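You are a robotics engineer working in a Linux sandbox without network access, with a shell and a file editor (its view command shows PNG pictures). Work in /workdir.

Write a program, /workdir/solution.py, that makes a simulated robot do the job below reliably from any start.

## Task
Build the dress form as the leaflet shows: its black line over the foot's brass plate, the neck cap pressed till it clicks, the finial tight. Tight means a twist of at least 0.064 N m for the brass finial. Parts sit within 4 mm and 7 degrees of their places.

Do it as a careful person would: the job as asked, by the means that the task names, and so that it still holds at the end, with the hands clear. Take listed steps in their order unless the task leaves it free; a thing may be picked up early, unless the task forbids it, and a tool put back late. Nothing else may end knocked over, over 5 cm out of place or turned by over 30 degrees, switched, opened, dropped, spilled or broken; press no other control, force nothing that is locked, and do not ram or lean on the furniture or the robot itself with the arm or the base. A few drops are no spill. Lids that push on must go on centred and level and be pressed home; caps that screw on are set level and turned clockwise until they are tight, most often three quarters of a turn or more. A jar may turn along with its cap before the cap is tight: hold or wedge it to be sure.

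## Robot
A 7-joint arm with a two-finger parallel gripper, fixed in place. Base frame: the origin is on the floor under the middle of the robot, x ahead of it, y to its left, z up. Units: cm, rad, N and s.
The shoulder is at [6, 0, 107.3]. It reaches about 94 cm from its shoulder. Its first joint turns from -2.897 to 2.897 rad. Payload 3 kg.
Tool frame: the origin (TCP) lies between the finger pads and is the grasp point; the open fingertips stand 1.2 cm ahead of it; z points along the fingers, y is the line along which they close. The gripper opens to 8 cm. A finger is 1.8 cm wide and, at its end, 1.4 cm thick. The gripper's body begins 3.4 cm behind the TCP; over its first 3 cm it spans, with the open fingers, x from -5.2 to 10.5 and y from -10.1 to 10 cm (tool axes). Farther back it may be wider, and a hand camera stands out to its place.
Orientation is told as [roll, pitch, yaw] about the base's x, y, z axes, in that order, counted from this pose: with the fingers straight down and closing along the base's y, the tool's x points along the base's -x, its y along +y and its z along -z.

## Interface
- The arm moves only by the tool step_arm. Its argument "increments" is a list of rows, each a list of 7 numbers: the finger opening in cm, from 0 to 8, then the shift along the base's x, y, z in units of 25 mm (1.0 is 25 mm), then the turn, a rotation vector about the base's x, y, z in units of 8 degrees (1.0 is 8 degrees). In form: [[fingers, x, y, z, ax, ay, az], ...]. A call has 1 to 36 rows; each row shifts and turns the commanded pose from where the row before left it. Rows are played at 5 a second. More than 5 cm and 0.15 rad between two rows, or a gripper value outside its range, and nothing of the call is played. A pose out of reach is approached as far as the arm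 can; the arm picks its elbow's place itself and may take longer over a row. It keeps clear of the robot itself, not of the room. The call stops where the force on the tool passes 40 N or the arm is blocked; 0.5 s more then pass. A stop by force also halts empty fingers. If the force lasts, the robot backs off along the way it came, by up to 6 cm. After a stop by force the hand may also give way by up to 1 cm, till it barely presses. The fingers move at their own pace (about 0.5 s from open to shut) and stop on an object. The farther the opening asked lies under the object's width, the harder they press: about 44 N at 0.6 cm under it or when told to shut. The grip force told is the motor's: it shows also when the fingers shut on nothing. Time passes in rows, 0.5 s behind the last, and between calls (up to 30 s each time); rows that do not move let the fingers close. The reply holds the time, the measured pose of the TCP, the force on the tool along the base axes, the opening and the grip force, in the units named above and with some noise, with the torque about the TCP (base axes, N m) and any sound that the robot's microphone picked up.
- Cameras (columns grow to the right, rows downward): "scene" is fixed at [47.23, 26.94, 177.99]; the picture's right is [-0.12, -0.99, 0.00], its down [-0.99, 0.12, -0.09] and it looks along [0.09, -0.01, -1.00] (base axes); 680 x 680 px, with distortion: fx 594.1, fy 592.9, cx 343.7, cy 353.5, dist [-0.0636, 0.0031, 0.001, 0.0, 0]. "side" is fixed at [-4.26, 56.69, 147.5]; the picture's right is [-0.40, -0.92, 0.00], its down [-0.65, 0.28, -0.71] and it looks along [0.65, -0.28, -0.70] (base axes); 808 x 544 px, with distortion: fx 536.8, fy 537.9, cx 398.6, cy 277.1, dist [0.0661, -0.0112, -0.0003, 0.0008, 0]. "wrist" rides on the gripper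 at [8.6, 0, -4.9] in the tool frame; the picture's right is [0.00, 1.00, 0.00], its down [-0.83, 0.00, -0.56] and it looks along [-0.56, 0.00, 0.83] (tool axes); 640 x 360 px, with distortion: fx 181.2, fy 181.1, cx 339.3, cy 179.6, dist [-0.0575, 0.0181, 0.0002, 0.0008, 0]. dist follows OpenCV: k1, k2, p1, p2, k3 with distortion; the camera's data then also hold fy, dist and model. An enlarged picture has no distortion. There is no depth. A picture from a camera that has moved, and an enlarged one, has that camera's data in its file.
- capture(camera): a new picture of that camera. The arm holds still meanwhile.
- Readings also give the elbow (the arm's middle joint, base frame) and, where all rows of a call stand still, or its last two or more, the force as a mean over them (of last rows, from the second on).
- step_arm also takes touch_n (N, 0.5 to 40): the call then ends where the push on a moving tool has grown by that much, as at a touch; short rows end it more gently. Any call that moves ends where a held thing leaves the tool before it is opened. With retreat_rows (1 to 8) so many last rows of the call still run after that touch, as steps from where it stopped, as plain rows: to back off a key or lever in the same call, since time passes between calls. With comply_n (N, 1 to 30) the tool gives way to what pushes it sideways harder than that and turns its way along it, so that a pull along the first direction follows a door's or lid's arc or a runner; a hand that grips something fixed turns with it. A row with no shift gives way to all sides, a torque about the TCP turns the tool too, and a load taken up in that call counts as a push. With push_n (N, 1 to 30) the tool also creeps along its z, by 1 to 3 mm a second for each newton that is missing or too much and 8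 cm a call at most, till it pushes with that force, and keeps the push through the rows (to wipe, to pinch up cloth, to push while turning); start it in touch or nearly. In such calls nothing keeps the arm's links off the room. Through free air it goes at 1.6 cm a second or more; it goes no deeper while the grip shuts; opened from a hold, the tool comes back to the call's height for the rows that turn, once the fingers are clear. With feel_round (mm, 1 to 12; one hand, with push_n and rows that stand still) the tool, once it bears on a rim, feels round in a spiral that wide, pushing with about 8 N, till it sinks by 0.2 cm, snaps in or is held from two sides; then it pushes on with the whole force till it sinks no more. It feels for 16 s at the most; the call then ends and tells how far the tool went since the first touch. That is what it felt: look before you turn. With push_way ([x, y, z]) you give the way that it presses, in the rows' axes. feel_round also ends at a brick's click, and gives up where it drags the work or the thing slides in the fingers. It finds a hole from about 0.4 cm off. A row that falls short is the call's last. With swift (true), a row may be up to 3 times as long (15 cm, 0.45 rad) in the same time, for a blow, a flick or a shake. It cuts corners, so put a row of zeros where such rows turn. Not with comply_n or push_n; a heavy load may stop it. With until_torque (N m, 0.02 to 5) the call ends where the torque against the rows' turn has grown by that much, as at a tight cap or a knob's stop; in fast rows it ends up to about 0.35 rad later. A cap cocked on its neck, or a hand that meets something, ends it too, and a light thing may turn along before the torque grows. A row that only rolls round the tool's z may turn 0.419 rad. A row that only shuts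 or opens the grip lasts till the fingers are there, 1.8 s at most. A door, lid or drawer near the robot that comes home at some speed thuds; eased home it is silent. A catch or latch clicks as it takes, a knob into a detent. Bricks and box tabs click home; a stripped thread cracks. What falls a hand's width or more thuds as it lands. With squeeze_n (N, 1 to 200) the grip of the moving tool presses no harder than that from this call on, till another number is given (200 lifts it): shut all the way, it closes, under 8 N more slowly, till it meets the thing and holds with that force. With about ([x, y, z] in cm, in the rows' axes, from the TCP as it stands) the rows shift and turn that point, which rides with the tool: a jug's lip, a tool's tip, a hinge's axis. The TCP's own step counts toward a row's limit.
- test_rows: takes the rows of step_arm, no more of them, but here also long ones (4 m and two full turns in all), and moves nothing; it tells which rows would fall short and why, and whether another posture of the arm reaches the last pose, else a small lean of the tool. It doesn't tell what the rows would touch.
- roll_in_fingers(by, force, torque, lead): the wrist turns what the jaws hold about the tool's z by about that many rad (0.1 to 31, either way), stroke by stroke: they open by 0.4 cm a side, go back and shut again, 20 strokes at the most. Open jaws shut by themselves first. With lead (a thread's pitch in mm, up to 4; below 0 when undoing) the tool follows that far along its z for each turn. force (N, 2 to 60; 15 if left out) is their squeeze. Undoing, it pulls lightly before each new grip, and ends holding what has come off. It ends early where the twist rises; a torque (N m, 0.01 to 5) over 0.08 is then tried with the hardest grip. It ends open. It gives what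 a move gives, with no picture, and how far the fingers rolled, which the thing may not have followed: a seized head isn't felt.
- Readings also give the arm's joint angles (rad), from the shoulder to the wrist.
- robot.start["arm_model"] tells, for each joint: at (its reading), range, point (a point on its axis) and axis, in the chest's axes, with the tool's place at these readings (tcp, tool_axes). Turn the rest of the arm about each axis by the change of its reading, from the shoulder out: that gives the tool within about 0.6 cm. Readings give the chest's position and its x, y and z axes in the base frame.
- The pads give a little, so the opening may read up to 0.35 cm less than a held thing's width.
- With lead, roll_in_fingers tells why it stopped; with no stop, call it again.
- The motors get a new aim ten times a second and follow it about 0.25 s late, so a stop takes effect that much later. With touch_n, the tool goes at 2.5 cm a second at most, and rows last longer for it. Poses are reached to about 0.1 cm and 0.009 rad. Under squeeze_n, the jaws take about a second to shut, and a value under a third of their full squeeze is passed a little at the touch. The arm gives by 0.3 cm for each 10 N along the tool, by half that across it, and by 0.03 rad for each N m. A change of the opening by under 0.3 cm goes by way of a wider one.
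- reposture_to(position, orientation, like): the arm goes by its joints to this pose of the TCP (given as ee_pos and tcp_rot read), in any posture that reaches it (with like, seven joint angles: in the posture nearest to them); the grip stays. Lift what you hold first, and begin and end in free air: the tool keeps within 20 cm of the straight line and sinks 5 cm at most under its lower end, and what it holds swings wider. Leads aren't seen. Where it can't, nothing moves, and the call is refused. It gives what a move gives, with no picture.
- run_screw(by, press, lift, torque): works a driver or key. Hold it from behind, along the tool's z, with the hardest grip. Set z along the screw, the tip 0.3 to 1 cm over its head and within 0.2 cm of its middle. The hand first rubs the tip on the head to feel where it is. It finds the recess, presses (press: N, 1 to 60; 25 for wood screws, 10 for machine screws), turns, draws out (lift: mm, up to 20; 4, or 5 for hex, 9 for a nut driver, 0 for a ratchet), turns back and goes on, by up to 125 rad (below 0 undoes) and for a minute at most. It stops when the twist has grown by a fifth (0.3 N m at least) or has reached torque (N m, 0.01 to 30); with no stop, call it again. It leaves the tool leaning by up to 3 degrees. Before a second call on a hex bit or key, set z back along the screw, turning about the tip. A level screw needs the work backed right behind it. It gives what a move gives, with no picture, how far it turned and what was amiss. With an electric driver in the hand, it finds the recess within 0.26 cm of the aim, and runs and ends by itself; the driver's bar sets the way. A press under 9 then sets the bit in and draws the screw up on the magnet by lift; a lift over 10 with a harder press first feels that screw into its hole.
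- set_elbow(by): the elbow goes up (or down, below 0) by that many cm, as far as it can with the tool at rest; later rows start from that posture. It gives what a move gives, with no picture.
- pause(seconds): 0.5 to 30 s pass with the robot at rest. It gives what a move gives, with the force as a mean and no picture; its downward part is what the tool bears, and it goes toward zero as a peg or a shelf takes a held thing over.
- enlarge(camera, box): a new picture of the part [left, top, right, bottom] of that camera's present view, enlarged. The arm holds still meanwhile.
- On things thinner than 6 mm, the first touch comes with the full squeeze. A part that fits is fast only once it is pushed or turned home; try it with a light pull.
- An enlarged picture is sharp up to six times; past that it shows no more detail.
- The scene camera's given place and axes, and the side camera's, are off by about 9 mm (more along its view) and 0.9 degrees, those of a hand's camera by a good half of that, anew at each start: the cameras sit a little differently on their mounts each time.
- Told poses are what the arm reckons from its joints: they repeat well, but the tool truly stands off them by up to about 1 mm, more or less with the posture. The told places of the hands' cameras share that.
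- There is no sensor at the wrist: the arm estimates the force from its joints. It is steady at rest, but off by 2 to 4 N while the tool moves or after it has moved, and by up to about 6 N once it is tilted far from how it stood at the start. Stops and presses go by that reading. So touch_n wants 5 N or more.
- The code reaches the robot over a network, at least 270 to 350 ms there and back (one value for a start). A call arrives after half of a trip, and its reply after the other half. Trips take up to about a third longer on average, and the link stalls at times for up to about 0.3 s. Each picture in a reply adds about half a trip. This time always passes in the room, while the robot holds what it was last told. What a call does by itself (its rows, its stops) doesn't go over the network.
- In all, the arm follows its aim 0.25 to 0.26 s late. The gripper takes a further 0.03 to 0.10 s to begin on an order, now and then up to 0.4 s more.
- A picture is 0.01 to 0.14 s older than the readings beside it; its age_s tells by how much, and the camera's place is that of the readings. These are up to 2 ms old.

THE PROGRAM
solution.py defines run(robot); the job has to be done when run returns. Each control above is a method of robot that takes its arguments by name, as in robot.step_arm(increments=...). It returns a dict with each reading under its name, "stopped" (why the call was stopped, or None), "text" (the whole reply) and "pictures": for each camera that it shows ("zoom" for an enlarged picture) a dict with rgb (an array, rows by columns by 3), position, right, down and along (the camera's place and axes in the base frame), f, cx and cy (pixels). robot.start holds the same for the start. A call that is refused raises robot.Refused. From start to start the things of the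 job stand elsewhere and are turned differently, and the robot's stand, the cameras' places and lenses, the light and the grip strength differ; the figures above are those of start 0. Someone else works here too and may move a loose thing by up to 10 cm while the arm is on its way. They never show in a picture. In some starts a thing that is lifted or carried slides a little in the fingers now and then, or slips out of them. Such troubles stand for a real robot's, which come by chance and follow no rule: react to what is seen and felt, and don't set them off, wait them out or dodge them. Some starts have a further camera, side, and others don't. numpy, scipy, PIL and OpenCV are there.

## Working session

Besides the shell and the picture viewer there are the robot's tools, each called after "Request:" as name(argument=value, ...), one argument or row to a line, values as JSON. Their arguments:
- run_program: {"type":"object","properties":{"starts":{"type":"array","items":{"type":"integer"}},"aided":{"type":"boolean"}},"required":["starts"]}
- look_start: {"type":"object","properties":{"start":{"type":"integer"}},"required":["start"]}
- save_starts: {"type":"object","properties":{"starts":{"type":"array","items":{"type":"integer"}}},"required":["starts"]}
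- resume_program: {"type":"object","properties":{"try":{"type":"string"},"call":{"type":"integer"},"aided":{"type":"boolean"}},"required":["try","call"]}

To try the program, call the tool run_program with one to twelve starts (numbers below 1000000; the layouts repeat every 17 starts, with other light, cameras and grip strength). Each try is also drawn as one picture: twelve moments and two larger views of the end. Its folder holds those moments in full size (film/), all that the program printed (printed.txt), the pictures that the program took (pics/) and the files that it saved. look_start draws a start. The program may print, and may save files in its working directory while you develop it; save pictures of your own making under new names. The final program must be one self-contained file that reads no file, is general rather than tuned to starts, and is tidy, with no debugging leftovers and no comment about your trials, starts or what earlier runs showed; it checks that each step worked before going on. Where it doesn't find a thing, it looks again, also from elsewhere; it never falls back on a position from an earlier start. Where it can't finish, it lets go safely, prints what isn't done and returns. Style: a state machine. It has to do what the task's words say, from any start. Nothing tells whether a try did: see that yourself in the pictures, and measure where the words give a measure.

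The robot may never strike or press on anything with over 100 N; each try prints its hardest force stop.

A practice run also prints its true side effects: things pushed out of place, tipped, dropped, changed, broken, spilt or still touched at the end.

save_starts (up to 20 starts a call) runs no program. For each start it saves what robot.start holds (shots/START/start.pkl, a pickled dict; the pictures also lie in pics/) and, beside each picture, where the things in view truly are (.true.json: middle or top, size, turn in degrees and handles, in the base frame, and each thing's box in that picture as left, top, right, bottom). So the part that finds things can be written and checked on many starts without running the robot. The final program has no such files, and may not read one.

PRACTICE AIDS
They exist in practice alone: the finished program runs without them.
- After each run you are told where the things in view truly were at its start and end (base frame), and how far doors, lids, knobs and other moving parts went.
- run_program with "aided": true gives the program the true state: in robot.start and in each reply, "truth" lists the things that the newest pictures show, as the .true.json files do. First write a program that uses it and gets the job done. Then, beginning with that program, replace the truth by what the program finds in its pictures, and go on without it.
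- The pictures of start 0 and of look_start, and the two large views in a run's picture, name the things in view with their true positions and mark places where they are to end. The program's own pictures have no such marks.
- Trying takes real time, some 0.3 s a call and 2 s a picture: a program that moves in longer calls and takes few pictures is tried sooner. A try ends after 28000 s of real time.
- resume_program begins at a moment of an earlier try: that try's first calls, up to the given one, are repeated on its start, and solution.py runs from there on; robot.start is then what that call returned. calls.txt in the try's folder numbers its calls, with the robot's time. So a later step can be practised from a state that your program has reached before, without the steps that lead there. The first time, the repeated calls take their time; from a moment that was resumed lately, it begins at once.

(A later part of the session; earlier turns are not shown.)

```bash
cd /workdir && cat src/d_fit.py src/e_find.py
```

```text
# ---------------------------------------------------------------- fitting shapes to pictures

class View:
    """An undistorted picture with its camera: x to the right, y down, z along the view."""
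    FAINT = 0.016

    def __init__(self, picture, camera=None, tool=None):
        self.rgb = picture["rgb"]
        self.f, self.centre = picture["f"], np.array([picture["cx"], picture["cy"]])
        self.size = np.array(self.rgb.shape[1::-1])
        self.camera, self.tool = told_camera(picture) if camera is None else camera, tool
        self.covers = []
        logs = np.log(cv2.GaussianBlur(self.rgb.astype(np.float32), (0, 0), 0.8) + 25)
        self.tones = logs @ np.float32([[1 / 3, 1.5, 0.75], [1 / 3, -1.5, 0.75], [1 / 3, 0, -1.5]])

    @property
    def eye(self):
        return self.camera[:3, 3]

    def project(self, points):
        local = (np.asarray(points, float) - self.eye) @ self.camera[:3, :3]
        return self.centre + self.f * local[..., :2] / np.maximum(local[..., 2:], 1e-3)

    def ground(self, pixels, height):
        """Where the rays of these pixels meet a level plane."""
        local = (np.asarray(pixels, float) - self.centre) / self.f
        rays = np.concatenate([local, np.ones_like(local[..., :1])], axis=-1) @ self.camera[:3, :3].T
        return self.eye + rays * (height - self.eye[2]) / np.minimum(rays[..., 2:], -1e-3)

    def shows(self, pixels, margin=3):
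        return np.all((pixels > margin) & (pixels < self.size - 1 - margin), axis=-1)

    def scale(self, point):
        """Pixels to the cm at this point."""
        return self.f / max((point - self.eye) @ self.camera[:3, 2], 1.0)

    def sample(self, image, pixels):
        pixels = np.asarray(pixels, np.float32)
        return cv2.remap(image, pixels[..., 0], pixels[..., 1], cv2.INTER_LINEAR, borderMode=cv2.BORDER_REPLICATE)

    def hidden(self, points, shape, frame):
        result = np.zeros(len(points), bool)
        for cover, place in [(shape, frame)] + self.covers:
            back = inverse(place)
            result |= cover.hides(apply(back, points), apply(back, self.eye))
        return result

    def outline(self, shape, frame, spacing=5.0):
        """The shape's visible edges, evenly spaced: points, pixels and the edges' normals in the picture.

        Also gives their share in all the edges that face the camera.
        """
        points, normals = shape.outline(apply(inverse(frame), self.eye))
        points, normals = apply(frame, points), normals @ frame[:3, :3].T
        pixels, across = self.project(points), unit(normals @ self.camera[:3, :2])
        cells = np.floor(pixels / spacing) @ [4, 40960] + np.round(np.arctan2(*across.T) * 4 / np.pi) % 4
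        spaced = np.unique(cells, return_index=True)[1]
        keep = spaced[self.shows(pixels[spaced])]
        keep = keep[~self.hidden(points[keep], shape, frame)]
        return points[keep], pixels[keep], across[keep], len(keep) / max(len(spaced), 1)

    def edges_near(self, pixels, across, width):
        """Edges met along the normals: their distances in pixels and strengths from 0 to 1, a row a point.

        Sharp edges count more than the soft ones of shadows.
        """
        reach = int(2.5 * width) + 5
        steps = np.arange(-reach, reach + 1.0)
        line = pixels[:, None] + steps[:, None] * across[:, None]
        side = 1.5 * across[:, None, ::-1] * [1, -1]
        left, middle, right = (self.sample(self.tones, line + k * side) for k in (-1, 0, 1))
        mean = (left + middle + right) / 3
        change = (mean[:, 2:] - mean[:, :-2]) / 2
        slope = np.linalg.norm(change, axis=-1)
        slanting = np.linalg.norm((right - left)[:, 4:-4], axis=-1) / 3
        before, here, after = slope[:, 2:-4], slope[:, 3:-3], slope[:, 4:-2]
        peak = (here >= before) & (here > after) & (here > 2 * slanting)
        fraction = 0.5 * (before - after) / np.minimum(before - 2 * here + after, -1e-9)
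        flanks = ((change[:, :-6] + change[:, 6:]) * change[:, 3:-3]).sum(axis=-1) / (2 * here + 1e-9)
        sharp = np.maximum(here - np.maximum(flanks, 0), 0)
        strength = sharp ** 2 / (sharp ** 2 + self.FAINT ** 2)
        return steps[4:-4] + np.where(peak, fraction, 0), np.where(peak, strength, 0)

    def motion(self, points, across, centre):
        """How far the edges move along their normals, in pixels, for each part of a twist about centre."""
        local = (points - self.eye) @ self.camera[:3, :3]
        depth = local[:, 2:]
        slopes = np.hstack([across, -(across * local[:, :2]).sum(axis=1, keepdims=True) / depth]) * self.f / depth
        slopes = slopes @ self.camera[:3, :3].T
        return np.hstack([slopes, np.cross(points - centre, slopes)])


def told_camera(picture):
    axes = np.column_stack([picture["right"], picture["down"], picture["along"]])
    return pose(picture["position"], Rotation.from_matrix(axes).as_matrix())


def match(distances, strengths, predicted, width):
    """For each point the likeliest of its edges: the distance to it and a weight."""
    likely = strengths * np.exp(-0.5 * ((distances - predicted[:, None]) / np.reshape(width, (-1, 1))) ** 2)
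    rows, best = np.arange(len(likely)), likely.argmax(axis=1)
    return distances[rows, best], likely[rows, best]


def support(shape, frame, views, tolerance=0.05):
    """How well the pictures' edges bear out this pose, from 0 to 1, for each view."""
    result = []
    for view in views:
        _, pixels, across, share = view.outline(shape, frame)
        width = max(tolerance * view.scale(frame[:3, 3]), 1.2)
        result.append(match(*view.edges_near(pixels, across, width), np.zeros(len(pixels)), width)[1].mean()
                      if len(pixels) >= 12 else 0.0)
    return np.array(result)


def narrowing_widths(view, frame, error):
    """Search widths in pixels, from one that spans this error down to the finest."""
    scale = view.scale(frame[:3, 3])
    widest, finest = max(error * scale, 2.0), max(0.03 * scale, 1.2)
    return [*np.geomspace(widest, finest, int(np.log2(widest / finest)) + 2), finest]


def fit(shape, frame, views, slack, error, pivot=None):
    """Moves the shape, from a pose that is off by about error, till its edges meet those in the views.

    slack tells how far it may move: three lengths and three angles along and about the axes of the pivot,
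    which by default are the shape's own, through its middle.
    """
    back = inverse(frame)
    pivot = frame @ pose(shape.middle) if pivot is None else pivot
    axes = np.kron(np.eye(2), pivot[:3, :3])
    stiffness = axes @ np.diag(np.asarray(slack, float) ** -2) @ axes.T
    for width in narrowing_widths(views[0], frame, error):
        centre = apply(frame @ back, pivot[:3, 3])
        found = []
        for view in views:
            points, pixels, across, _ = view.outline(shape, frame)
            if len(points):
                found.append((view.motion(points, across, centre), *view.edges_near(pixels, across, width)))
        if not found:
            break
        motion, distances, strengths = (np.concatenate(column) for column in zip(*found))
        strayed = np.concatenate([centre - pivot[:3, 3], turn_vector((frame @ back)[:3, :3])])
        twist = np.zeros(6)
        for narrowing in (1.0, 0.85, 0.7, 0.6):
            wanted, weight = match(distances, strengths, motion @ twist, width * narrowing)
            weighted = motion.T * weight / (4 * width ** 2)
            twist = np.linalg.solve(weighted @ motion + stiffness, weighted @ wanted - stiffness @ strayed)
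        frame = twisted(frame, twist, centre)
    return frame


def calibrate(shape, frame, views, told, mount):
    """Fits a level thing on the table together with the wrist camera's mount, which lies near the told one."""
    stiffness = np.array([3, 3, 0.05, 0.002, 0.002, 1] + [0.6] * 3 + [0.012] * 3) ** -2.0
    for width in narrowing_widths(views[-1], frame, 0.8) + [1.5] * 2:
        error = inverse(told) @ mount
        strayed = np.r_[0, 0, frame[2, 3] - TABLE, np.cross(EZ, frame[:3, 2]), error[:3, 3], turn_vector(error[:3, :3])]
        matrix, wanted = np.diag(stiffness), -stiffness * strayed
        for view in views:
            points, pixels, across, _ = view.outline(shape, frame)
            distances, weight = match(*view.edges_near(pixels, across, width), np.zeros(len(points)), width)
            motion = np.hstack([view.motion(points, across, frame[:3, 3]),
                                -view.motion(points, across, view.eye) @ np.kron(np.eye(2), view.camera[:3, :3])])
            weighted = motion.T * weight / (4 * width ** 2)
            matrix, wanted = matrix + weighted @ motion, wanted + weighted @ distances
        change = np.linalg.solve(matrix, wanted)
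        frame, mount = twisted(frame, change[:6], frame[:3, 3]), mount @ pose(change[6:9], turn(change[9:]))
        for view in views:
            view.camera = view.tool @ mount
    return frame, mount

# ---------------------------------------------------------------- finding things

CONVINCING, PLAUSIBLE = 0.68, 0.45


def edge_field(view, middle, half, zoom):
    """The edges in a square of the picture, resized: complex numbers of their strength and doubled direction."""
    shrunk = cv2.GaussianBlur(view.tones, (0, 0), 0.4 / zoom) if zoom < 0.7 else view.tones
    matrix = np.hstack([zoom * np.eye(2), (half - zoom * middle)[:, None]])
    tones = cv2.warpAffine(shrunk, matrix, (2 * half + 1, 2 * half + 1), borderMode=cv2.BORDER_REPLICATE)
    slopes = (cv2.Sobel(tones, cv2.CV_32F, 1, 0) + 1j * cv2.Sobel(tones, cv2.CV_32F, 0, 1)) / 8
    doubled = (slopes ** 2).sum(axis=-1)
    size, angle = np.sqrt(np.abs(doubled)), np.angle(doubled) / 2
    rows, columns = np.indices(size.shape, np.float32)
    beside = [cv2.remap(size, columns + k * np.cos(angle), rows + k * np.sin(angle), cv2.INTER_LINEAR) for k in (-1, 1, -3, 3)]
    sharp = np.maximum(size - np.minimum(*beside[2:]), 0) * (size >= np.maximum(*beside[:2]))
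    field = doubled / (size ** 2 + 1e-12) * sharp ** 2 / (sharp ** 2 + View.FAINT ** 2)
    return cv2.GaussianBlur(np.dstack([field.real, field.imag]).astype(np.float32), (0, 0), 1.3) * 3.2


def slide(shape, frames, view, reach):
    """Shifts each pose level, by up to reach, to where its outline best meets the picture's edges.

    Gives the scores and the shifted poses, the best first.
    """
    middles = [apply(frame, shape.middle) for frame in frames]
    centre = np.mean(middles, axis=0)
    zoom = min((20 + 4 * shape.radius) / (shape.radius * view.scale(centre)), 1.0)
    steps = int(reach * view.scale(centre) * zoom) + 1
    half = int(1.5 * shape.radius * view.scale(centre) * zoom) + steps + 4
    field = edge_field(view, view.project(centre), half, zoom)
    windows = np.lib.stride_tricks.sliding_window_view(field, (2 * steps + 1,) * 2, (0, 1))
    result = []
    for frame, middle in zip(frames, middles):
        _, pixels, across, _ = view.outline(shape, frame, 3 / zoom)
        at = np.clip(np.round((pixels - view.project(centre)) * zoom).astype(int) + half - steps, 0, len(windows) - 1)
        doubled = np.float32([across[:, 0] ** 2 - across[:, 1] ** 2, 2 * across[:, 0] * across[:, 1]]).T
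        scores = np.tensordot(doubled, windows[at[:, 1], at[:, 0]], 2) / (len(at) + 10)
        row, column = np.unravel_index(scores.argmax(), scores.shape)
        place = view.ground(view.project(middle) + (np.array([column, row]) - steps) / zoom, middle[2])
        result.append((scores.max(), shifted(frame, place - middle)))
    return sorted(result, key=lambda item: -item[0])


def leanings(thing, frame):
    """The pose leant to all sides, as on the edge of a board."""
    middle = apply(frame, thing.shape.middle)
    angles = (11 * DEG,) if thing.shape.radius > 2 else (14 * DEG, 28 * DEG)
    return [twisted(frame, np.r_[0, 0, 0, angle * heading(way)], middle) for angle in angles for way in np.arange(8) * np.pi / 4]


def settle_on(thing, frames, views, reach):
    """The best fit that grows from these guesses, with its support."""
    best = [frame for _, frame in slide(thing.shape, frames, views[0], reach)[:3]]
    leant = slide(thing.shape, [lean for frame in best[:2] for lean in leanings(thing, frame)], views[0], 0.8)
    fits = [fit(thing.shape, frame, views, [0.5, 0.5, 0.5, 0.1, 0.1, 0.2], 0.3) for frame in best + [f for _, f in leant[:3]]]
    return max(((support(thing.shape, frame, views).mean(), frame) for frame in fits), key=lambda item: item[0])


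class Overview:
    """Enlarged pictures of one camera, joined into a view straight down on the table around middle."""
    PER_CM, COARSE = 14, 0.5

    def __init__(self, pictures, middle, reach, camera):
        size, eye = 2 * self.PER_CM * reach, camera[:3, 3]
        down = pose(eye, np.column_stack([-EY, -EX, -EZ]))
        f = self.PER_CM * (eye[2] - TABLE)
        cx, cy = size / 2 - self.PER_CM * (middle - eye) @ down[:3, :2]
        rays = camera[:3, :3].T @ down[:3, :3] @ np.linalg.inv([[f, 0, cx], [0, f, cy], [0, 0, 1]])
        total = np.zeros((size, size, 4), np.float32)
        for picture in pictures:
            rows, columns = picture["rgb"].shape[:2]
            weight = np.outer(np.hanning(rows), np.hanning(columns)).astype(np.float32)[..., None]
            lens = np.array([[picture["f"], 0, picture["cx"]], [0, picture["f"], picture["cy"]], [0, 0, 1]])
            total += cv2.warpPerspective(np.dstack([picture["rgb"] * weight, weight]), lens @ rays, (size, size),
                                         flags=cv2.INTER_LINEAR | cv2.WARP_INVERSE_MAP)
        rgb = (total[..., :3] / np.maximum(total[..., 3:], 1e-12)).astype(np.uint8)
        self.view = View({"rgb": rgb, "f": f, "cx": cx, "cy": cy}, down)
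        half = int(size * self.COARSE / 2)
        self.field = cv2.split(edge_field(self.view, np.full(2, size / 2), half, self.COARSE))
        tones = cv2.resize(self.view.tones, self.field[0].shape, interpolation=cv2.INTER_AREA)
        inner = tones[half // 3:-half // 3:4, half // 3:-half // 3:4].reshape(-1, 3)
        wood = (inner[:, 2] > 0.25) & (inner[:, 1] < 0.5)
        self.table = np.median(inner[wood] if wood.any() else inner, axis=0)
        self.tones = tones - self.table
        self.unclaimed, self.on_boards = np.ones_like(self.field[0]), np.zeros_like(self.field[0])

    def likeness(self, thing, tones):
        spread = np.float32([0.3, 0.07, 0.1]) + 0.15 * np.abs(thing.colour)
        return 1 / (1 + (((tones - thing.colour) / spread) ** 2).sum(axis=-1) / 2)

    def tint(self, thing, frame):
        """How well the colour where the thing would be matches the thing's."""
        points = apply(frame, thing.shape.middle + 0.8 * (thing.shape.cloud - thing.shape.middle))
        tones = self.view.sample(self.view.tones, self.view.project(points)[None])[0]
        return self.likeness(thing, np.median(tones, axis=0) - self.table)

    def paint(self, mask, shape, frame, value):
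        pixels = self.view.project(apply(frame, shape.cloud)) * self.COARSE
        cv2.fillConvexPoly(mask, cv2.convexHull(pixels.astype(np.int32)), value)

    def cross_out(self, shape, frame):
        """Nothing else is sought where this shape shows."""
        self.paint(self.unclaimed, shape, frame, 0)

    def shows(self, thing, frame):
        return settle_on(thing, [frame], [self.view], 1.0)[0] > (PLAUSIBLE + CONVINCING) / 2

    def outlined(self, thing, rot):
        """For each place, how well its edges meet the thing's outline from straight above, at the best yaw."""
        shape = HOLDER.shape if thing is POST_IN_HOLDER else thing.shape
        half = int(1.3 * shape.radius * self.PER_CM * self.COARSE) + 3
        _, pixels, across, _ = self.view.outline(shape, thing.resting(rot, self.view.eye, TABLE), 2 / self.COARSE)
        offsets, across = (pixels - self.view.centre) * self.COARSE @ [1, 1j], across @ [1, 1j]
        score = 0
        for spin in np.exp(1j * thing.yaws(rot)):
            kernel = np.zeros((2 * half + 1,) * 2, complex)
            at = np.round(offsets * spin) + half * (1 + 1j)
            np.add.at(kernel, (at.imag.astype(int), at.real.astype(int)), (across * spin) ** 2 / len(at))
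            score = np.maximum(score, cv2.filter2D(self.field[0], -1, kernel.real) + cv2.filter2D(self.field[1], -1, kernel.imag))
        return score

    def spots(self, thing, orientations, count):
        """Pixels with much of the thing's colour within an outline like its own, the likeliest first."""
        width = thing.shape.width * self.PER_CM * self.COARSE
        coloured = cv2.blur(self.likeness(thing, self.tones), (int(0.8 * width) | 1,) * 2)
        score = np.max([self.outlined(thing, rot) for rot in orientations], axis=0) * np.sqrt(coloured) * self.unclaimed
        if thing is POST_IN_HOLDER:
            score *= cv2.erode(self.on_boards, np.ones((int(width),) * 2)) + 0.2
        for _ in range(count):
            peak = cv2.minMaxLoc(score)[3]
            cv2.circle(score, peak, int(width / 2 + 1.5 * self.PER_CM * self.COARSE), 0, -1)
            yield np.array(peak) / self.COARSE

    def guesses(self, thing, orientations, count):
        """Poses of the thing in these orientations, with their scores, up to the first convincing one."""
        levels = [thing.resting(rot, (0, 0), TABLE + BOARD_TOP / 2) for rot in orientations]
        for pixel in self.spots(thing, orientations, count):
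            spot = self.view.ground(pixel, TABLE + thing.shape.width / 2)
            frames = [upright([spot[0], spot[1], 0], yaw) @ level for level in levels for yaw in thing.yaws(level)]
            score, frame = settle_on(thing, frames, [self.view], 3.0)
            score *= self.tint(thing, frame) ** 0.1 * (1 if tilt_of(frame) < 40 * DEG else 0.85)
            yield score, thing, frame
            if score > CONVINCING:
                return

    def locate(self, things):
        """The poses of those of the things that show, sought upright first; no two get the same place."""
        guesses, found = [], {}
        for lying, count, enough in ((False, 5, CONVINCING), (False, 14, CONVINCING), (True, 5, PLAUSIBLE)):
            for thing in things:
                if thing not in found and (thing.lying() or not lying):
                    guesses += self.guesses(thing, thing.lying() if lying else [np.eye(3)], count)
            for score, thing, frame in sorted(guesses, key=lambda guess: -guess[0]):
                pixel = np.clip(self.view.project(apply(frame, thing.shape.middle)) * self.COARSE, 0, len(self.tones) - 1)
                if score > enough and thing not in found and self.unclaimed[int(pixel[1]), int(pixel[0])]:
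                    found[thing] = frame
                    self.cross_out(thing.shape, frame)
        return found

    def boards(self):
        found = {}
        for board, pixel in zip(BOARDS, self.spots(BOARDS[0], [np.eye(3)], len(BOARDS))):
            frames = [upright(self.view.ground(pixel, TABLE), yaw) for yaw in board.yaws(np.eye(3))]
            frame = slide(board.shape, frames, self.view, 3.0)[0][1]
            frame = fit(board.shape, frame, [self.view], [2, 2, 0.01, 0.001, 0.001, 0.1], 0.6)
            if support(board.shape, frame, [self.view], 0.2)[0] > 0.4:
                self.paint(self.on_boards, board.shape, frame, 1)
                found[board] = frame
        return found

    def leaflet(self):
        """The leaflet is where most print stands on white; it faces the robot, more or less."""
        printed = cv2.blur(np.hypot(*self.field), (15, 15)) * cv2.blur(self.likeness(LEAFLET, self.tones) ** 2, (15, 15))
        peak = cv2.minMaxLoc(cv2.GaussianBlur(printed, (0, 0), 8 * self.PER_CM * self.COARSE))[3]
        spot = self.view.ground(np.array(peak) / self.COARSE, TABLE + 12)
        facing = azimuth_of(spot) - 90 * DEG
        for reach in (14, 4):
            frames = [LEAFLET.resting(turn(yaw * EZ) @ LEAFLET_LEAN, spot, TABLE) for yaw in facing + np.arange(-60, 61, 2) * DEG]
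            frame = slide(LEAFLET.shape, frames, self.view, reach)[0][1]
            spot = frame[:3, 3]
        frame = fit(LEAFLET.shape, frame, [self.view], [2, 2, 2, 0.02, 0.02, 0.02], 0.6)
        return {LEAFLET: frame} if support(LEAFLET.shape, frame, [self.view], 0.3)[0] > 0.35 else {}


def line_shows(thing, frame, view):
    """From 1 where a section's black line shows where this pose puts it, to -1 where it should and does not."""
    heights = np.linspace(0.3, thing.line[-1, 2] - 0.3, 16)
    points = apply(frame, np.column_stack([0 * heights, np.interp(heights, thing.line[:, 2], thing.line[:, 1]), heights]))
    facing = unit(view.eye - points) @ -frame[:3, 1] > 0.2
    shown = facing & view.shows(view.project(points)) & ~view.hidden(points, thing.shape, frame)
    if shown.sum() < 4:
        return 0.0
    across = points[shown, None] + np.linspace(-0.6, 0.6, 25)[:, None] * frame[:3, 0]
    profile = np.median(view.sample(view.tones, view.project(across))[..., 0], axis=0)
    darkness = min(profile[:6].max(), profile[-6:].max()) - np.convolve(profile, np.ones(3) / 3, "same")[8:17].min()
    return np.clip((darkness - 0.27) / 0.15, -1, 1)


def rightway(thing, frame, views):
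    """A section's pose, or the same turned front to back, as its black line tells; and how clearly it tells."""
    other = twisted(frame, np.r_[0, 0, 0, np.pi * frame[:3, 2]], apply(frame, (thing.shape.low + thing.shape.high) / 2))
    frames = [frame, fit(thing.shape, other, views, [0.5, 0.5, 0.3, 0.05, 0.05, 0.1], 0.3)]
    merits = [sum(line_shows(thing, f, view) for view in views) + 3 * support(thing.shape, f, views).mean() for f in frames]
    return frames[int(np.argmax(merits))], abs(merits[0] - merits[1])


def recognise(thing, rough, views, reach):
    """The thing's pose in close views, within reach of a rough one, with its support."""
    middle = apply(rough, thing.shape.middle)
    frames = [twisted(rough, np.r_[0, 0, 0, spin * rough[:3, 2]], middle) for spin in thing.yaws(np.eye(3))]
    results = [settle_on(thing, frames, views, reach)]
    if results[0][0] < CONVINCING or tilt_of(results[0][1]) > 40 * DEG:
        for rot, height in itertools.product([np.eye(3)] + thing.lying(), (TABLE, TABLE + BOARD_TOP)):
            frames = [thing.resting(turn(yaw * EZ) @ rot, middle, height) for yaw in thing.yaws(rot)]
            results.append(settle_on(thing, frames, views, reach))
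    return max(results, key=lambda item: item[0] - 0.04 * (tilt_of(item[1]) > 40 * DEG))


def in_hand(thing, expected, view):
    """A held thing's pose in the tool's frame, with its support. It can only have slid between the pads."""
    def refined(frame, error):
        frame = fit(thing.shape, frame, [view], [0.15, 0.03, 0.2, 0.012, 0.04, 0.03], error, view.tool)
        return support(thing.shape, frame, [view])[0], inverse(view.tool) @ frame

    results = [refined(view.tool @ expected, 0.15)]
    if results[0][0] < CONVINCING:
        frames = [view.tool @ pose((x, 0, z), turn(pitch * DEG * EY)) @ expected for x, z, pitch in itertools.product(
            (-0.5, 0, 0.5), (-0.4, 0, 0.4, 0.8, 1.2), (-36, -27, -18, -9, 0, 9, 18, 27, 36))]
        frames.sort(key=lambda frame: -support(thing.shape, frame, [view], 0.15)[0])
        results += [(score - 0.03, held) for score, held in (refined(frame, 0.25) for frame in frames[:5])]
    return max(results, key=lambda item: item[0])


def plate_side(frame, views):
    """The foot's yaw that puts its brass plate where the views show most brass."""
    yaws = np.arange(0, 360, 2) * DEG
    face = [(x, y, z) for x in np.linspace(-1.4, 1.4, 9) for y, z in ((-3.55, 1.6), (-3.55, 2.05), (-3.45, 2.21))]
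    points = np.array([apply(upright(frame[:3, 3], yaw), face) for yaw in yaws])
    brass = []
    for view in views:
        facing = unit(view.eye - frame[:3, 3]) @ np.array([heading(yaw - 90 * DEG) for yaw in yaws]).T > -0.1
        top = view.sample(view.tones, view.project(apply(frame, [[(x, y, 2.36) for x in (-2, 2) for y in (-2, 2)]])))
        yellow = view.sample(view.tones, view.project(points))[..., 2] - np.median(top[..., 2])
        brass.append(facing * yellow.clip(0, 0.6).mean(axis=1))
    return yaws[np.sum(brass, axis=0).argmax()]


def turned_in_form(part, places, views):
    """The pose of a part in the finished form, which may have turned about the form's axis."""
    covers = [view.covers for view in views]
    for view in views:
        view.covers = view.covers + [(other.shape, places[other]) for other in PARTS if other is not part]
    frames = [places[part] @ upright((0, 0, 0), spin * DEG) for spin in range(-28, 29, 2)]
    frame = max(frames, key=lambda frame: support(part.shape, frame, views, 0.1).mean())
    frame = fit(part.shape, frame, views, [0.1, 0.1, 0.03, 0.005, 0.005, 0.1], 0.15)
    for view, before in zip(views, covers):
        view.covers = before
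    return frame
```

```bash
cd /workdir && cat src/f_plan.py src/g_hand.py
```

```text
# ---------------------------------------------------------------- the arm and the room

DOWN = np.diag([-1.0, 1.0, -1.0])
WRIST_MIDDLE = 45 * DEG
OVER_PARTS, OVER_ALL = TABLE + 9, TABLE + 45
GRIPPER_BODY = [([-5.2, -10.1, -11], [3.2, 10.1, -3.4]), ([3.2, -3, -8.5], [10.5, 3, -3.4])]
FOREARM = [(0, 7.5, 8), (0, 1, 7.5), (7, 7, 7.5), (7, 1, 7), (14, 5.5, 7.5), (14, 0.5, 7), (21, 1.5, 8.5), (28, 0, 8), (35, 0, 8.5)]
WRIST = [(15, 8), (21, 7), (26, 7)]


def tool_rot(yaw, pitch=0.0):
    """Fingers down with the camera looking along yaw; a pitch over zero raises the camera's side."""
    return turn(yaw * EZ) @ turn(pitch * EY) @ DOWN


def yaw_and_lean(tool):
    """The tool's yaw, counted so that the wrist can turn between any two, and its lean as a turn vector."""
    middle = azimuth_of(tool[:3, 3]) + WRIST_MIDDLE
    yaw = middle + wrap(yaw_of(tool[:3, :3] @ DOWN) - middle)
    return yaw, turn_vector(tool[:3, :3] @ tool_rot(yaw).T)


def between(start, end, step=3.0):
    """Evenly spaced tool poses after start, up to end; long ways curve round the arm's root."""
    def spelt(tool):
        yaw, lean = yaw_and_lean(tool)
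        return np.array([azimuth_of(tool[:3, 3]), flat_distance(tool[:3, 3], ARM_ROOT), tool[2, 3], yaw, *lean])

    first, last = spelt(start), spelt(end)
    change = last - first
    length = np.linalg.norm(change[:3] * [max(first[1], last[1]), 1, 1])
    count = int(max(length / step, (abs(change[3]) + np.linalg.norm(change[4:])) / 0.14)) + 1
    return [pose(around_root(*row[:3]), turn(row[4:]) @ tool_rot(row[3])) for row in np.linspace(first, last, count + 1)[1:]]


def through(stops, step=3.0):
    return [tool for a, b in zip(stops, stops[1:]) if not np.allclose(a, b) for tool in between(a, b, step)]


def finger_blocks(opening, inset=0.0):
    half = opening / 2
    return [block for s in (-1, 1) for block in (([-0.9, s * half, -0.9], [0.9, s * (half + 1.4), 1.2]),
                                                 ([-1.1, s * (half + inset), -3.4], [1.1, s * (half + 2.6), -0.9]))]


def lowest(tool, blocks):
    """The height of each block's lowest corner."""
    blocks = np.array(blocks)
    return apply(tool, blocks.mean(axis=1))[:, 2] - np.abs(blocks[:, 1] - blocks[:, 0]) @ np.abs(tool[2, :3]) / 2


def cleared(tool, load=None):
    """The pose raised till the hand and its load, a cloud in the tool's frame, pass over all loose parts."""
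    low = lowest(tool, finger_blocks(8) + GRIPPER_BODY).min()
    low = low if load is None else min(low, apply(tool, load)[:, 2].min())
    return shifted(tool, max(OVER_PARTS - low, 0) * EZ)


def backed_off(tool, length=4.5):
    return tool @ pose((0, 0, -length))


def arrival(tool):
    """Over the place where a part is let go, and aside so that the camera sees that place past the part."""
    return shifted(tool, 7 * EZ - 5 * unit(tool[:3, 0] * [1, 1, 0]))


class Arm:
    """The joints that reach a tool pose, with the elbow up."""

    def __init__(self, start):
        model = start["arm_model"]
        chest = pose(start["chest position"], np.transpose(start["chest axes"]))
        self.home, (self.low, self.high) = np.array(model["at"]), np.transpose(model["range"])
        self.points, self.axes = apply(chest, model["point"]), unit(np.array(model["axis"])) @ chest[:3, :3].T
        self.tool = chest @ pose(model["tcp"], Rotation.from_matrix(np.transpose(model["tool_axes"])).as_matrix())

    def place(self, joints):
        """For rows of joint angles: points on the joints' axes, the axes, and the tool's places and orientations."""
        rot, shift, points, axes = np.eye(3), np.zeros((len(joints), 3)), [], []
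        for point, axis, angles in zip(self.points, self.axes, (joints - self.home).T):
            points.append(rot @ point + shift)
            axes.append(rot @ axis + 0 * shift)
            rot = rot @ Rotation.from_rotvec(angles[:, None] * axis).as_matrix()
            shift = points[-1] - rot @ point
        return np.stack(points, 1), np.stack(axes, 1), rot @ self.tool[:3, 3] + shift, rot @ self.tool[:3, :3]

    def solve(self, tools):
        """Joint angles for each pose, and how far they stay from their limits; below zero if out of reach."""
        tools = np.array(tools)
        joints = np.array([[azimuth_of(t[:3, 3]), 0.4, 0, 1.8, 0, 0.95, azimuth_of(t[:3, 3]) - yaw_and_lean(t)[0]] for t in tools])
        low, high = np.maximum(self.low, [-3, -2, -3, 0.55, -3, -1, -4]), self.high
        for _ in range(24):
            points, axes, place, rot = self.place(joints)
            error = np.hstack([(tools[:, :3, 3] - place) / 30, turn_vector(tools[:, :3, :3] @ rot.transpose(0, 2, 1))])
            slopes = np.concatenate([np.cross(axes, place[:, None] - points) / 30, axes], axis=2) * [[1], [1], [0.2], [1], [1], [1], [1]]
            step = (slopes @ np.linalg.solve(slopes.transpose(0, 2, 1) @ slopes + 1e-3 * np.eye(6), error[..., None]))[..., 0]
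            step[:, 2] *= 0.2
            joints = np.clip(joints + step / np.maximum(np.abs(step).max(axis=1, keepdims=True) / 0.4, 1), low, high)
        spare = np.minimum(joints - low, high - joints).min(axis=1)
        return joints, np.where(np.linalg.norm(error, axis=1) < 0.004, spare, -1.0)

    def balls(self, joints):
        """Centres of balls that hold the forearm, which bulges to the left, and the wrist; and their radii."""
        points, axes, place, rot = self.place(joints)
        forearm = [points[:, 4] - back * axes[:, 4] + left * axes[:, 5] for back, left, _ in FOREARM]
        wrist = [place - back * rot[:, :, 2] for back, _ in WRIST]
        return np.stack(forearm + wrist, 1), np.array([ball[-1] for ball in FOREARM + WRIST])


class Room:
    """What the arm must keep clear of: the things, the table, and the walls that may stand not far beyond them.

    Gaps are told as shares of the gap that each piece of the robot likes to keep: 1 is ample, 0 is a touch.
    """
    BEYOND = 20

    def __init__(self, arm, places):
        self.arm = arm
        ring = [around_root(azimuth, 32, 0) for azimuth in np.arange(24) * np.pi / 12]
        clouds = {thing: apply(frame, thing.shape.cloud) for thing, frame in places.items()}
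        self.points = np.concatenate([ring, *clouds.values()])
        self.tree = cKDTree(self.points)
        self.walls = ConvexHull(np.concatenate([ring] + [c for t, c in clouds.items() if t not in BOARDS])[:, :2]).equations

    def gaps(self, tools, opening, load=None):
        """The narrowest gap at each tool pose, the joints there, and how far they stay from their limits."""
        joints, spare = self.arm.solve(tools)
        centres, radii = self.arm.balls(joints)
        free = np.minimum(self.tree.query(centres)[0], centres[..., 2] - TABLE)
        to_walls = self.BEYOND - (centres[..., :2] @ self.walls[:, :2].T + self.walls[:, 2]).max(axis=-1)
        result = ((np.minimum(free, to_walls + 3) - radii).min(axis=1) / 3).clip(max=1)
        blocks = np.array(finger_blocks(opening) + GRIPPER_BODY)
        middles, halves = blocks.mean(axis=1), np.abs(blocks[:, 1] - blocks[:, 0]) / 2
        liked = np.array([0.4, 0.8, 0.4, 0.8, 2.0, 2.0])
        for i in np.flatnonzero((spare >= 0) & (result > 0)):
            tool = tools[i]
            near = apply(inverse(tool), self.points[np.abs(self.points - tool[:3, 3]).max(axis=1) < 18])
            outside = np.maximum(np.abs(near[:, None] - middles) - halves, 0)
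            to_things = np.sqrt((outside ** 2).sum(axis=2).min(axis=0, initial=99))
            result[i] = min(result[i], (np.minimum(to_things, 3 * (lowest(tool, blocks) - TABLE)) / liked).min())
            if load is not None:
                result[i] = min(result[i], (self.tree.query(apply(tool, load), distance_upper_bound=3)[0].min() - 0.4) / 1.6)
        return np.where(spare >= 0, result, -1.0), joints, spare

    def route(self, start, goal, opening, load=None):
        """The stops of the shortest of some simple ways between two tool poses that keeps clear; or None."""
        def raised(tool, height, inward):
            inward = min(inward, max(flat_distance(tool[:3, 3], ARM_ROOT) - 33, 0))
            return shifted(tool, max(height - tool[2, 3], 0) * EZ - inward * heading(azimuth_of(tool[:3, 3])))

        ways = [[start, goal]]
        for height, inward in itertools.product((max(start[2, 3], goal[2, 3]), 94, 101, 108, 116, 124), (0, 8, 20, 32)):
            first, last = raised(start, height, inward), raised(goal, height, inward)
            ways += [[start, first, goal], [start, last, goal], [start, first, last, goal],
                     [start, raised(start, height, 0), first, last, raised(goal, height, 0), goal]]
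        ways.sort(key=lambda way: sum(np.linalg.norm(a[:3, 3] - b[:3, 3]) + 2 for a, b in zip(way, way[1:])))
        ends = self.gaps([start, goal], opening, load)[0].clip(-1, 1)
        fallback = 0.4, None
        for way in ways:
            tools = [start] + through(way)
            places = np.array([tool[:3, 3] for tool in tools])
            needed = np.minimum(*(gap + np.linalg.norm(places - end[:3, 3], axis=1) / 8 for gap, end in zip(ends, (start, goal))))
            gaps, joints, _ = self.gaps(tools, opening, load)
            share = 1 + (gaps - needed.clip(max=1)).min() if np.abs(np.diff(joints, axis=0)).max(initial=0) < 0.6 else 0
            if share > 0.9:
                return way
            fallback = max(fallback, (share, way), key=lambda item: item[0])
        return fallback[1]

    def strain(self, tools, opening, steps):
        """A cost for working at each of these tool poses and at the steps from it; infinite if that cannot be done."""
        gaps, _, spare = self.gaps([step for tool in tools for step in (tool, *steps(tool))], opening)
        gaps, spare = gaps.reshape(len(tools), -1).min(axis=1), spare.reshape(len(tools), -1).min(axis=1)
        cost = 4 * (1 - gaps) ** 2 + 20 * np.maximum(0.25 - spare, 0) ** 2
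        return np.where((gaps > 0.1) & (spare > 0.04), cost, np.inf)

    def viewpoints(self, middle, distance, load):
        """Clear tool poses from which the camera sees a spot about this far ahead, past a load; with its lines of sight."""
        rots = [tool_rot(yaw * DEG, pitch * DEG) for yaw in range(0, 360, 15) for pitch in (12, 0, -15, -30)]
        aside = 0 if load is None else 6
        tools = [pose(middle - rot @ (aside, 0, distance + more), rot) for rot in rots for more in (0, 5)]
        tools = [tool for tool in tools if np.allclose(cleared(tool, load), tool)]
        if not tools:
            return []
        gaps, _, spare = self.gaps(tools, 8, load)
        eyes = np.array([apply(tool, (8.6, 0, -4.9)) for tool in tools])
        sights = middle + np.linspace(0.3, 0.9, 9)[:, None, None] * (eyes - middle)
        usable = (gaps > 0.9) & (spare > 0.1) & (self.tree.query(sights)[0].min(axis=0) > 1.5)
        return [(tool, unit(middle - eye)) for tool, eye, good in zip(tools, eyes, usable) if good]


class Grip:
    """A tool pose in a part's frame, the part's width between the pads there, and a cost."""

    def __init__(self, tool, width, cost):
        self.tool, self.width, self.cost = tool, width, cost
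        self.opening = min(width + 2.2, 8.0)


def grips_of(part, frame):
    """Ways to grip the part as it stands or lies, from above or aslant; the handiest first."""
    ground = apply(frame, part.shape.cloud)[:, 2].min()
    grips = []
    for hold in HOLDS[part]:
        for yaw, pitch in itertools.product(range(0, 360, 15 if len(hold.widths) == 1 else 90), range(-84, 85, 12)):
            across_x, slant = len(hold.widths) > 1 and yaw % 180 != 0, min(abs(pitch), 37) * DEG
            width = hold.widths[0 if across_x else -1]
            tool = frame @ pose((0, 0, hold.floor + 0.13 + 1.2 * np.cos(slant) + 0.9 * np.sin(slant)), tool_rot(yaw * DEG, pitch * DEG))
            rise = max(ground + 0.12 - lowest(tool, finger_blocks(width)[::2]).min(), 0) if tilt_of(frame) > 40 * DEG else 0
            if tool[2, 2] < -0.3 and rise < 0.9:
                cost = hold.cost + abs(pitch) / 25 + 0.3 * (pitch != 0) + 0.3 * across_x + np.arccos(-tool[2, 2]) + rise
                cost += 0.4 * abs(np.sin(yaw * DEG)) * (part is SHOULDER)
                grips.append(Grip(inverse(frame) @ shifted(tool, rise * EZ), width, cost))
    return sorted(grips, key=lambda grip: grip.cost)


def best_release(room, grip, goals):
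    """The cheapest of these places for a part in this grip: the cost and the place."""
    tools = [goal @ grip.tool for goal in goals]
    costs = room.strain(tools, grip.opening, lambda tool: (backed_off(tool), arrival(tool), cleared(arrival(tool))))
    costs += [0.1 * abs(yaw_and_lean(tool)[0] - azimuth_of(tool[:3, 3])) for tool in tools]
    return costs.min(), goals[costs.argmin()]


def best_grip(room, part, frame, goals):
    """The cheapest grip that takes the part from its pose to one of the goals: the cost and the grip, if any."""
    best = np.inf, None
    for grip in grips_of(part, frame):
        if grip.cost >= best[0]:
            break
        load = apply(inverse(grip.tool), part.shape.cloud)
        cost = grip.cost + room.strain([frame @ grip.tool], grip.opening,
                                       lambda tool: (backed_off(tool), cleared(backed_off(tool)), cleared(tool, load)))[0]
        if cost < best[0]:
            best = min(best, (cost + best_release(room, grip, goals)[0], grip), key=lambda item: item[0])
    return best


# ---------------------------------------------------------------- the hand

class Setback(Exception):
    """A step did not work out."""


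class Hand:
    """The gripper on its arm, with the wrist camera."""

    def __init__(self, robot):
        self.robot, self.arm, self.asked, self.clicked = robot, Arm(robot.start), 8.0, False
        self.note(robot.start)
        self.lens = robot.capture(camera="wrist")["pictures"]["wrist"]
        self.mount = self.told_mount = inverse(self.tool) @ told_camera(self.lens)

    def note(self, reply):
        """Takes in a reply's readings and tells why its call was stopped, if it was."""
        self.tool = pose(reply["ee_pos"], Rotation.from_euler("xyz", reply["tcp_rot"]).as_matrix() @ DOWN)
        self.opening, self.joints = reply["opening"], np.array(reply["joint angles"])
        self.clicked |= any(sound in str(reply.get("heard")) for sound in ("snap", "click"))
        return reply["stopped"]

    def play(self, tools, rest=0, **options):
        """Goes through the poses, then rests for some rows. Tells why it was stopped, if it was."""
        steps = [np.r_[(b - a)[:3, 3] / 2.5, turn_vector(b[:3, :3] @ a[:3, :3].T) / (8 * DEG)]
                 for a, b in zip([self.tool] + tools, tools)] + [np.zeros(6)] * rest
        rows = [[float(self.asked), *step.tolist()] for step in steps]
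        for first in range(0, len(rows), 36):
            stopped = self.note(self.robot.step_arm(increments=rows[first:first + 36], **options))
            if stopped:
                return stopped
        return None

    def go(self, tools):
        """Goes through the poses, and makes up for what it then lacks of the last."""
        for _ in range(3):
            stopped = self.play(tools, rest=1)
            if stopped:
                raise Setback(f"the arm was stopped: {stopped}")
            if not tools or (np.linalg.norm((self.tool - tools[-1])[:3, 3]) < 0.5 and angle_between(self.tool, tools[-1]) < 0.04):
                return
            tools = between(self.tool, tools[-1], 1.5)
        raise Setback("the arm fell short")

    def move(self, stops, step=3.0):
        self.go(through([self.tool] + stops, step))

    def cruise(self, stops):
        """Goes a long way through free air in legs; after each, an elbow that has strayed is set upright again."""
        tools = through([self.tool] + stops)
        for first in range(0, len(tools), 15):
            self.go(tools[first:first + 15])
            upright_joints = self.arm.solve([self.tool])[0][0]
            if np.abs(self.joints - upright_joints).max() > 0.25:
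                angles = Rotation.from_matrix(self.tool[:3, :3] @ DOWN).as_euler("xyz")
                if self.note(self.robot.reposture_to(position=self.tool[:3, 3].tolist(), orientation=angles.tolist(),
                                                     like=upright_joints.tolist())):
                    raise Setback("the arm was stopped while it set its elbow")

    def close_in(self, goal, way=EZ):
        """Comes to a pose from one side in shrinking steps, each of which corrects the one before."""
        for length in (1.2, 0.5, 0.2, 0):
            self.move([shifted(goal, length * way)], 1.5)

    def creep(self, goal, way=EZ):
        """Goes slowly along a straight line that ends at the goal. Tells whether it touched something before."""
        lengths = np.arange(0, (self.tool - goal)[:3, 3] @ way - 0.1, 0.25)[::-1]
        return bool(self.play([shifted(goal, length * way) for length in lengths], touch_n=6))

    def open(self, width):
        self.asked = width
        self.play([], rest=3)

    def shut(self, force):
        self.asked = 0.0
        self.play([], rest=6, squeeze_n=force)

    def press(self, force, **options):
        self.play([], rest=10, push_n=force, push_way=[0, 0, -1], **options)

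    def screw(self, angle, torque):
        """Rolls what is between the fingers clockwise. Tells whether the twist rose to the torque."""
        stopped = self.note(self.robot.roll_in_fingers(by=angle, force=15, torque=torque, lead=1.0))
        self.asked = self.opening
        return "torque" in str(stopped)

    def enlarge(self, box):
        picture = self.robot.enlarge(camera="wrist", box=[int(side) for side in box])["pictures"]["zoom"]
        return picture, told_camera(picture) @ inverse(self.told_mount)

    def look(self, points, margin):
        """An enlarged view of these points and a margin round them."""
        local = apply(inverse(self.tool @ self.mount), points)
        depth = np.maximum(local[:, 2:], 3)
        square = ((local[:, :2] / depth) ** 2).sum(axis=1, keepdims=True).clip(max=3)
        (k1, k2), f, size = self.lens["dist"][:2], self.lens["f"], np.array(self.lens["rgb"].shape[1::-1])
        pixels = [self.lens["cx"], self.lens["cy"]] + f * local[:, :2] / depth * (1 + k1 * square + k2 * square ** 2)
        low, high = (np.clip(end, 0, size) for end in (pixels.min(axis=0), pixels.max(axis=0)))
        half = np.maximum((high - low) / 2 + f * margin / depth.mean(), size / 12)
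        picture, tool = self.enlarge([*np.maximum((low + high) / 2 - half, 0), *np.minimum((low + high) / 2 + half, size)])
        view = View(picture, tool @ self.mount, tool)
        view.covers.append((Shape([Block(*block) for block in finger_blocks(self.opening, 0.9)]), tool))
        return view


class Map:
    """Where things are: as measured closely, or as the scene camera saw them, set right by those seen both ways."""

    def __init__(self):
        self.seen, self.measured, self.pairs = {}, {}, {}

    def __contains__(self, thing):
        return thing in self.measured or thing in self.seen

    def __getitem__(self, thing):
        return self.measured[thing] if thing in self.measured else shifted(self.seen[thing], self.error(self.seen[thing]))

    def places(self, *without):
        return {thing: self[thing] for thing in {**self.seen, **self.measured} if thing not in without}

    def error(self, frame):
        """What the scene camera is off by at this pose, by the shift, turn and scale that fit the pairs best."""
        if not self.pairs:
            return np.zeros(3)
        seen, measured = np.transpose(list(self.pairs.values()))
        spread, errors = seen - seen.mean(), measured - seen
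        slope = spread.conj() @ errors / (spread.conj() @ spread + 400)
        error = errors.mean() + slope * (complex(*frame[:2, 3]) - seen.mean())
        return np.array([error.real, error.imag, 0])

    def as_seen(self, frame):
        return shifted(frame, -self.error(frame))

    def measure(self, thing, frame):
        if thing in self.seen and (not self.pairs or flat_distance(self[thing][:3, 3], frame[:3, 3]) < 1.5):
            self.pairs[thing] = [complex(*apply(place, thing.shape.middle)[:2]) for place in (self.seen[thing], frame)]
        else:
            self.seen.pop(thing, None)
        self.measured[thing] = frame

    def forget(self, thing):
        self.seen.pop(thing, None)
        self.measured.pop(thing, None)
```

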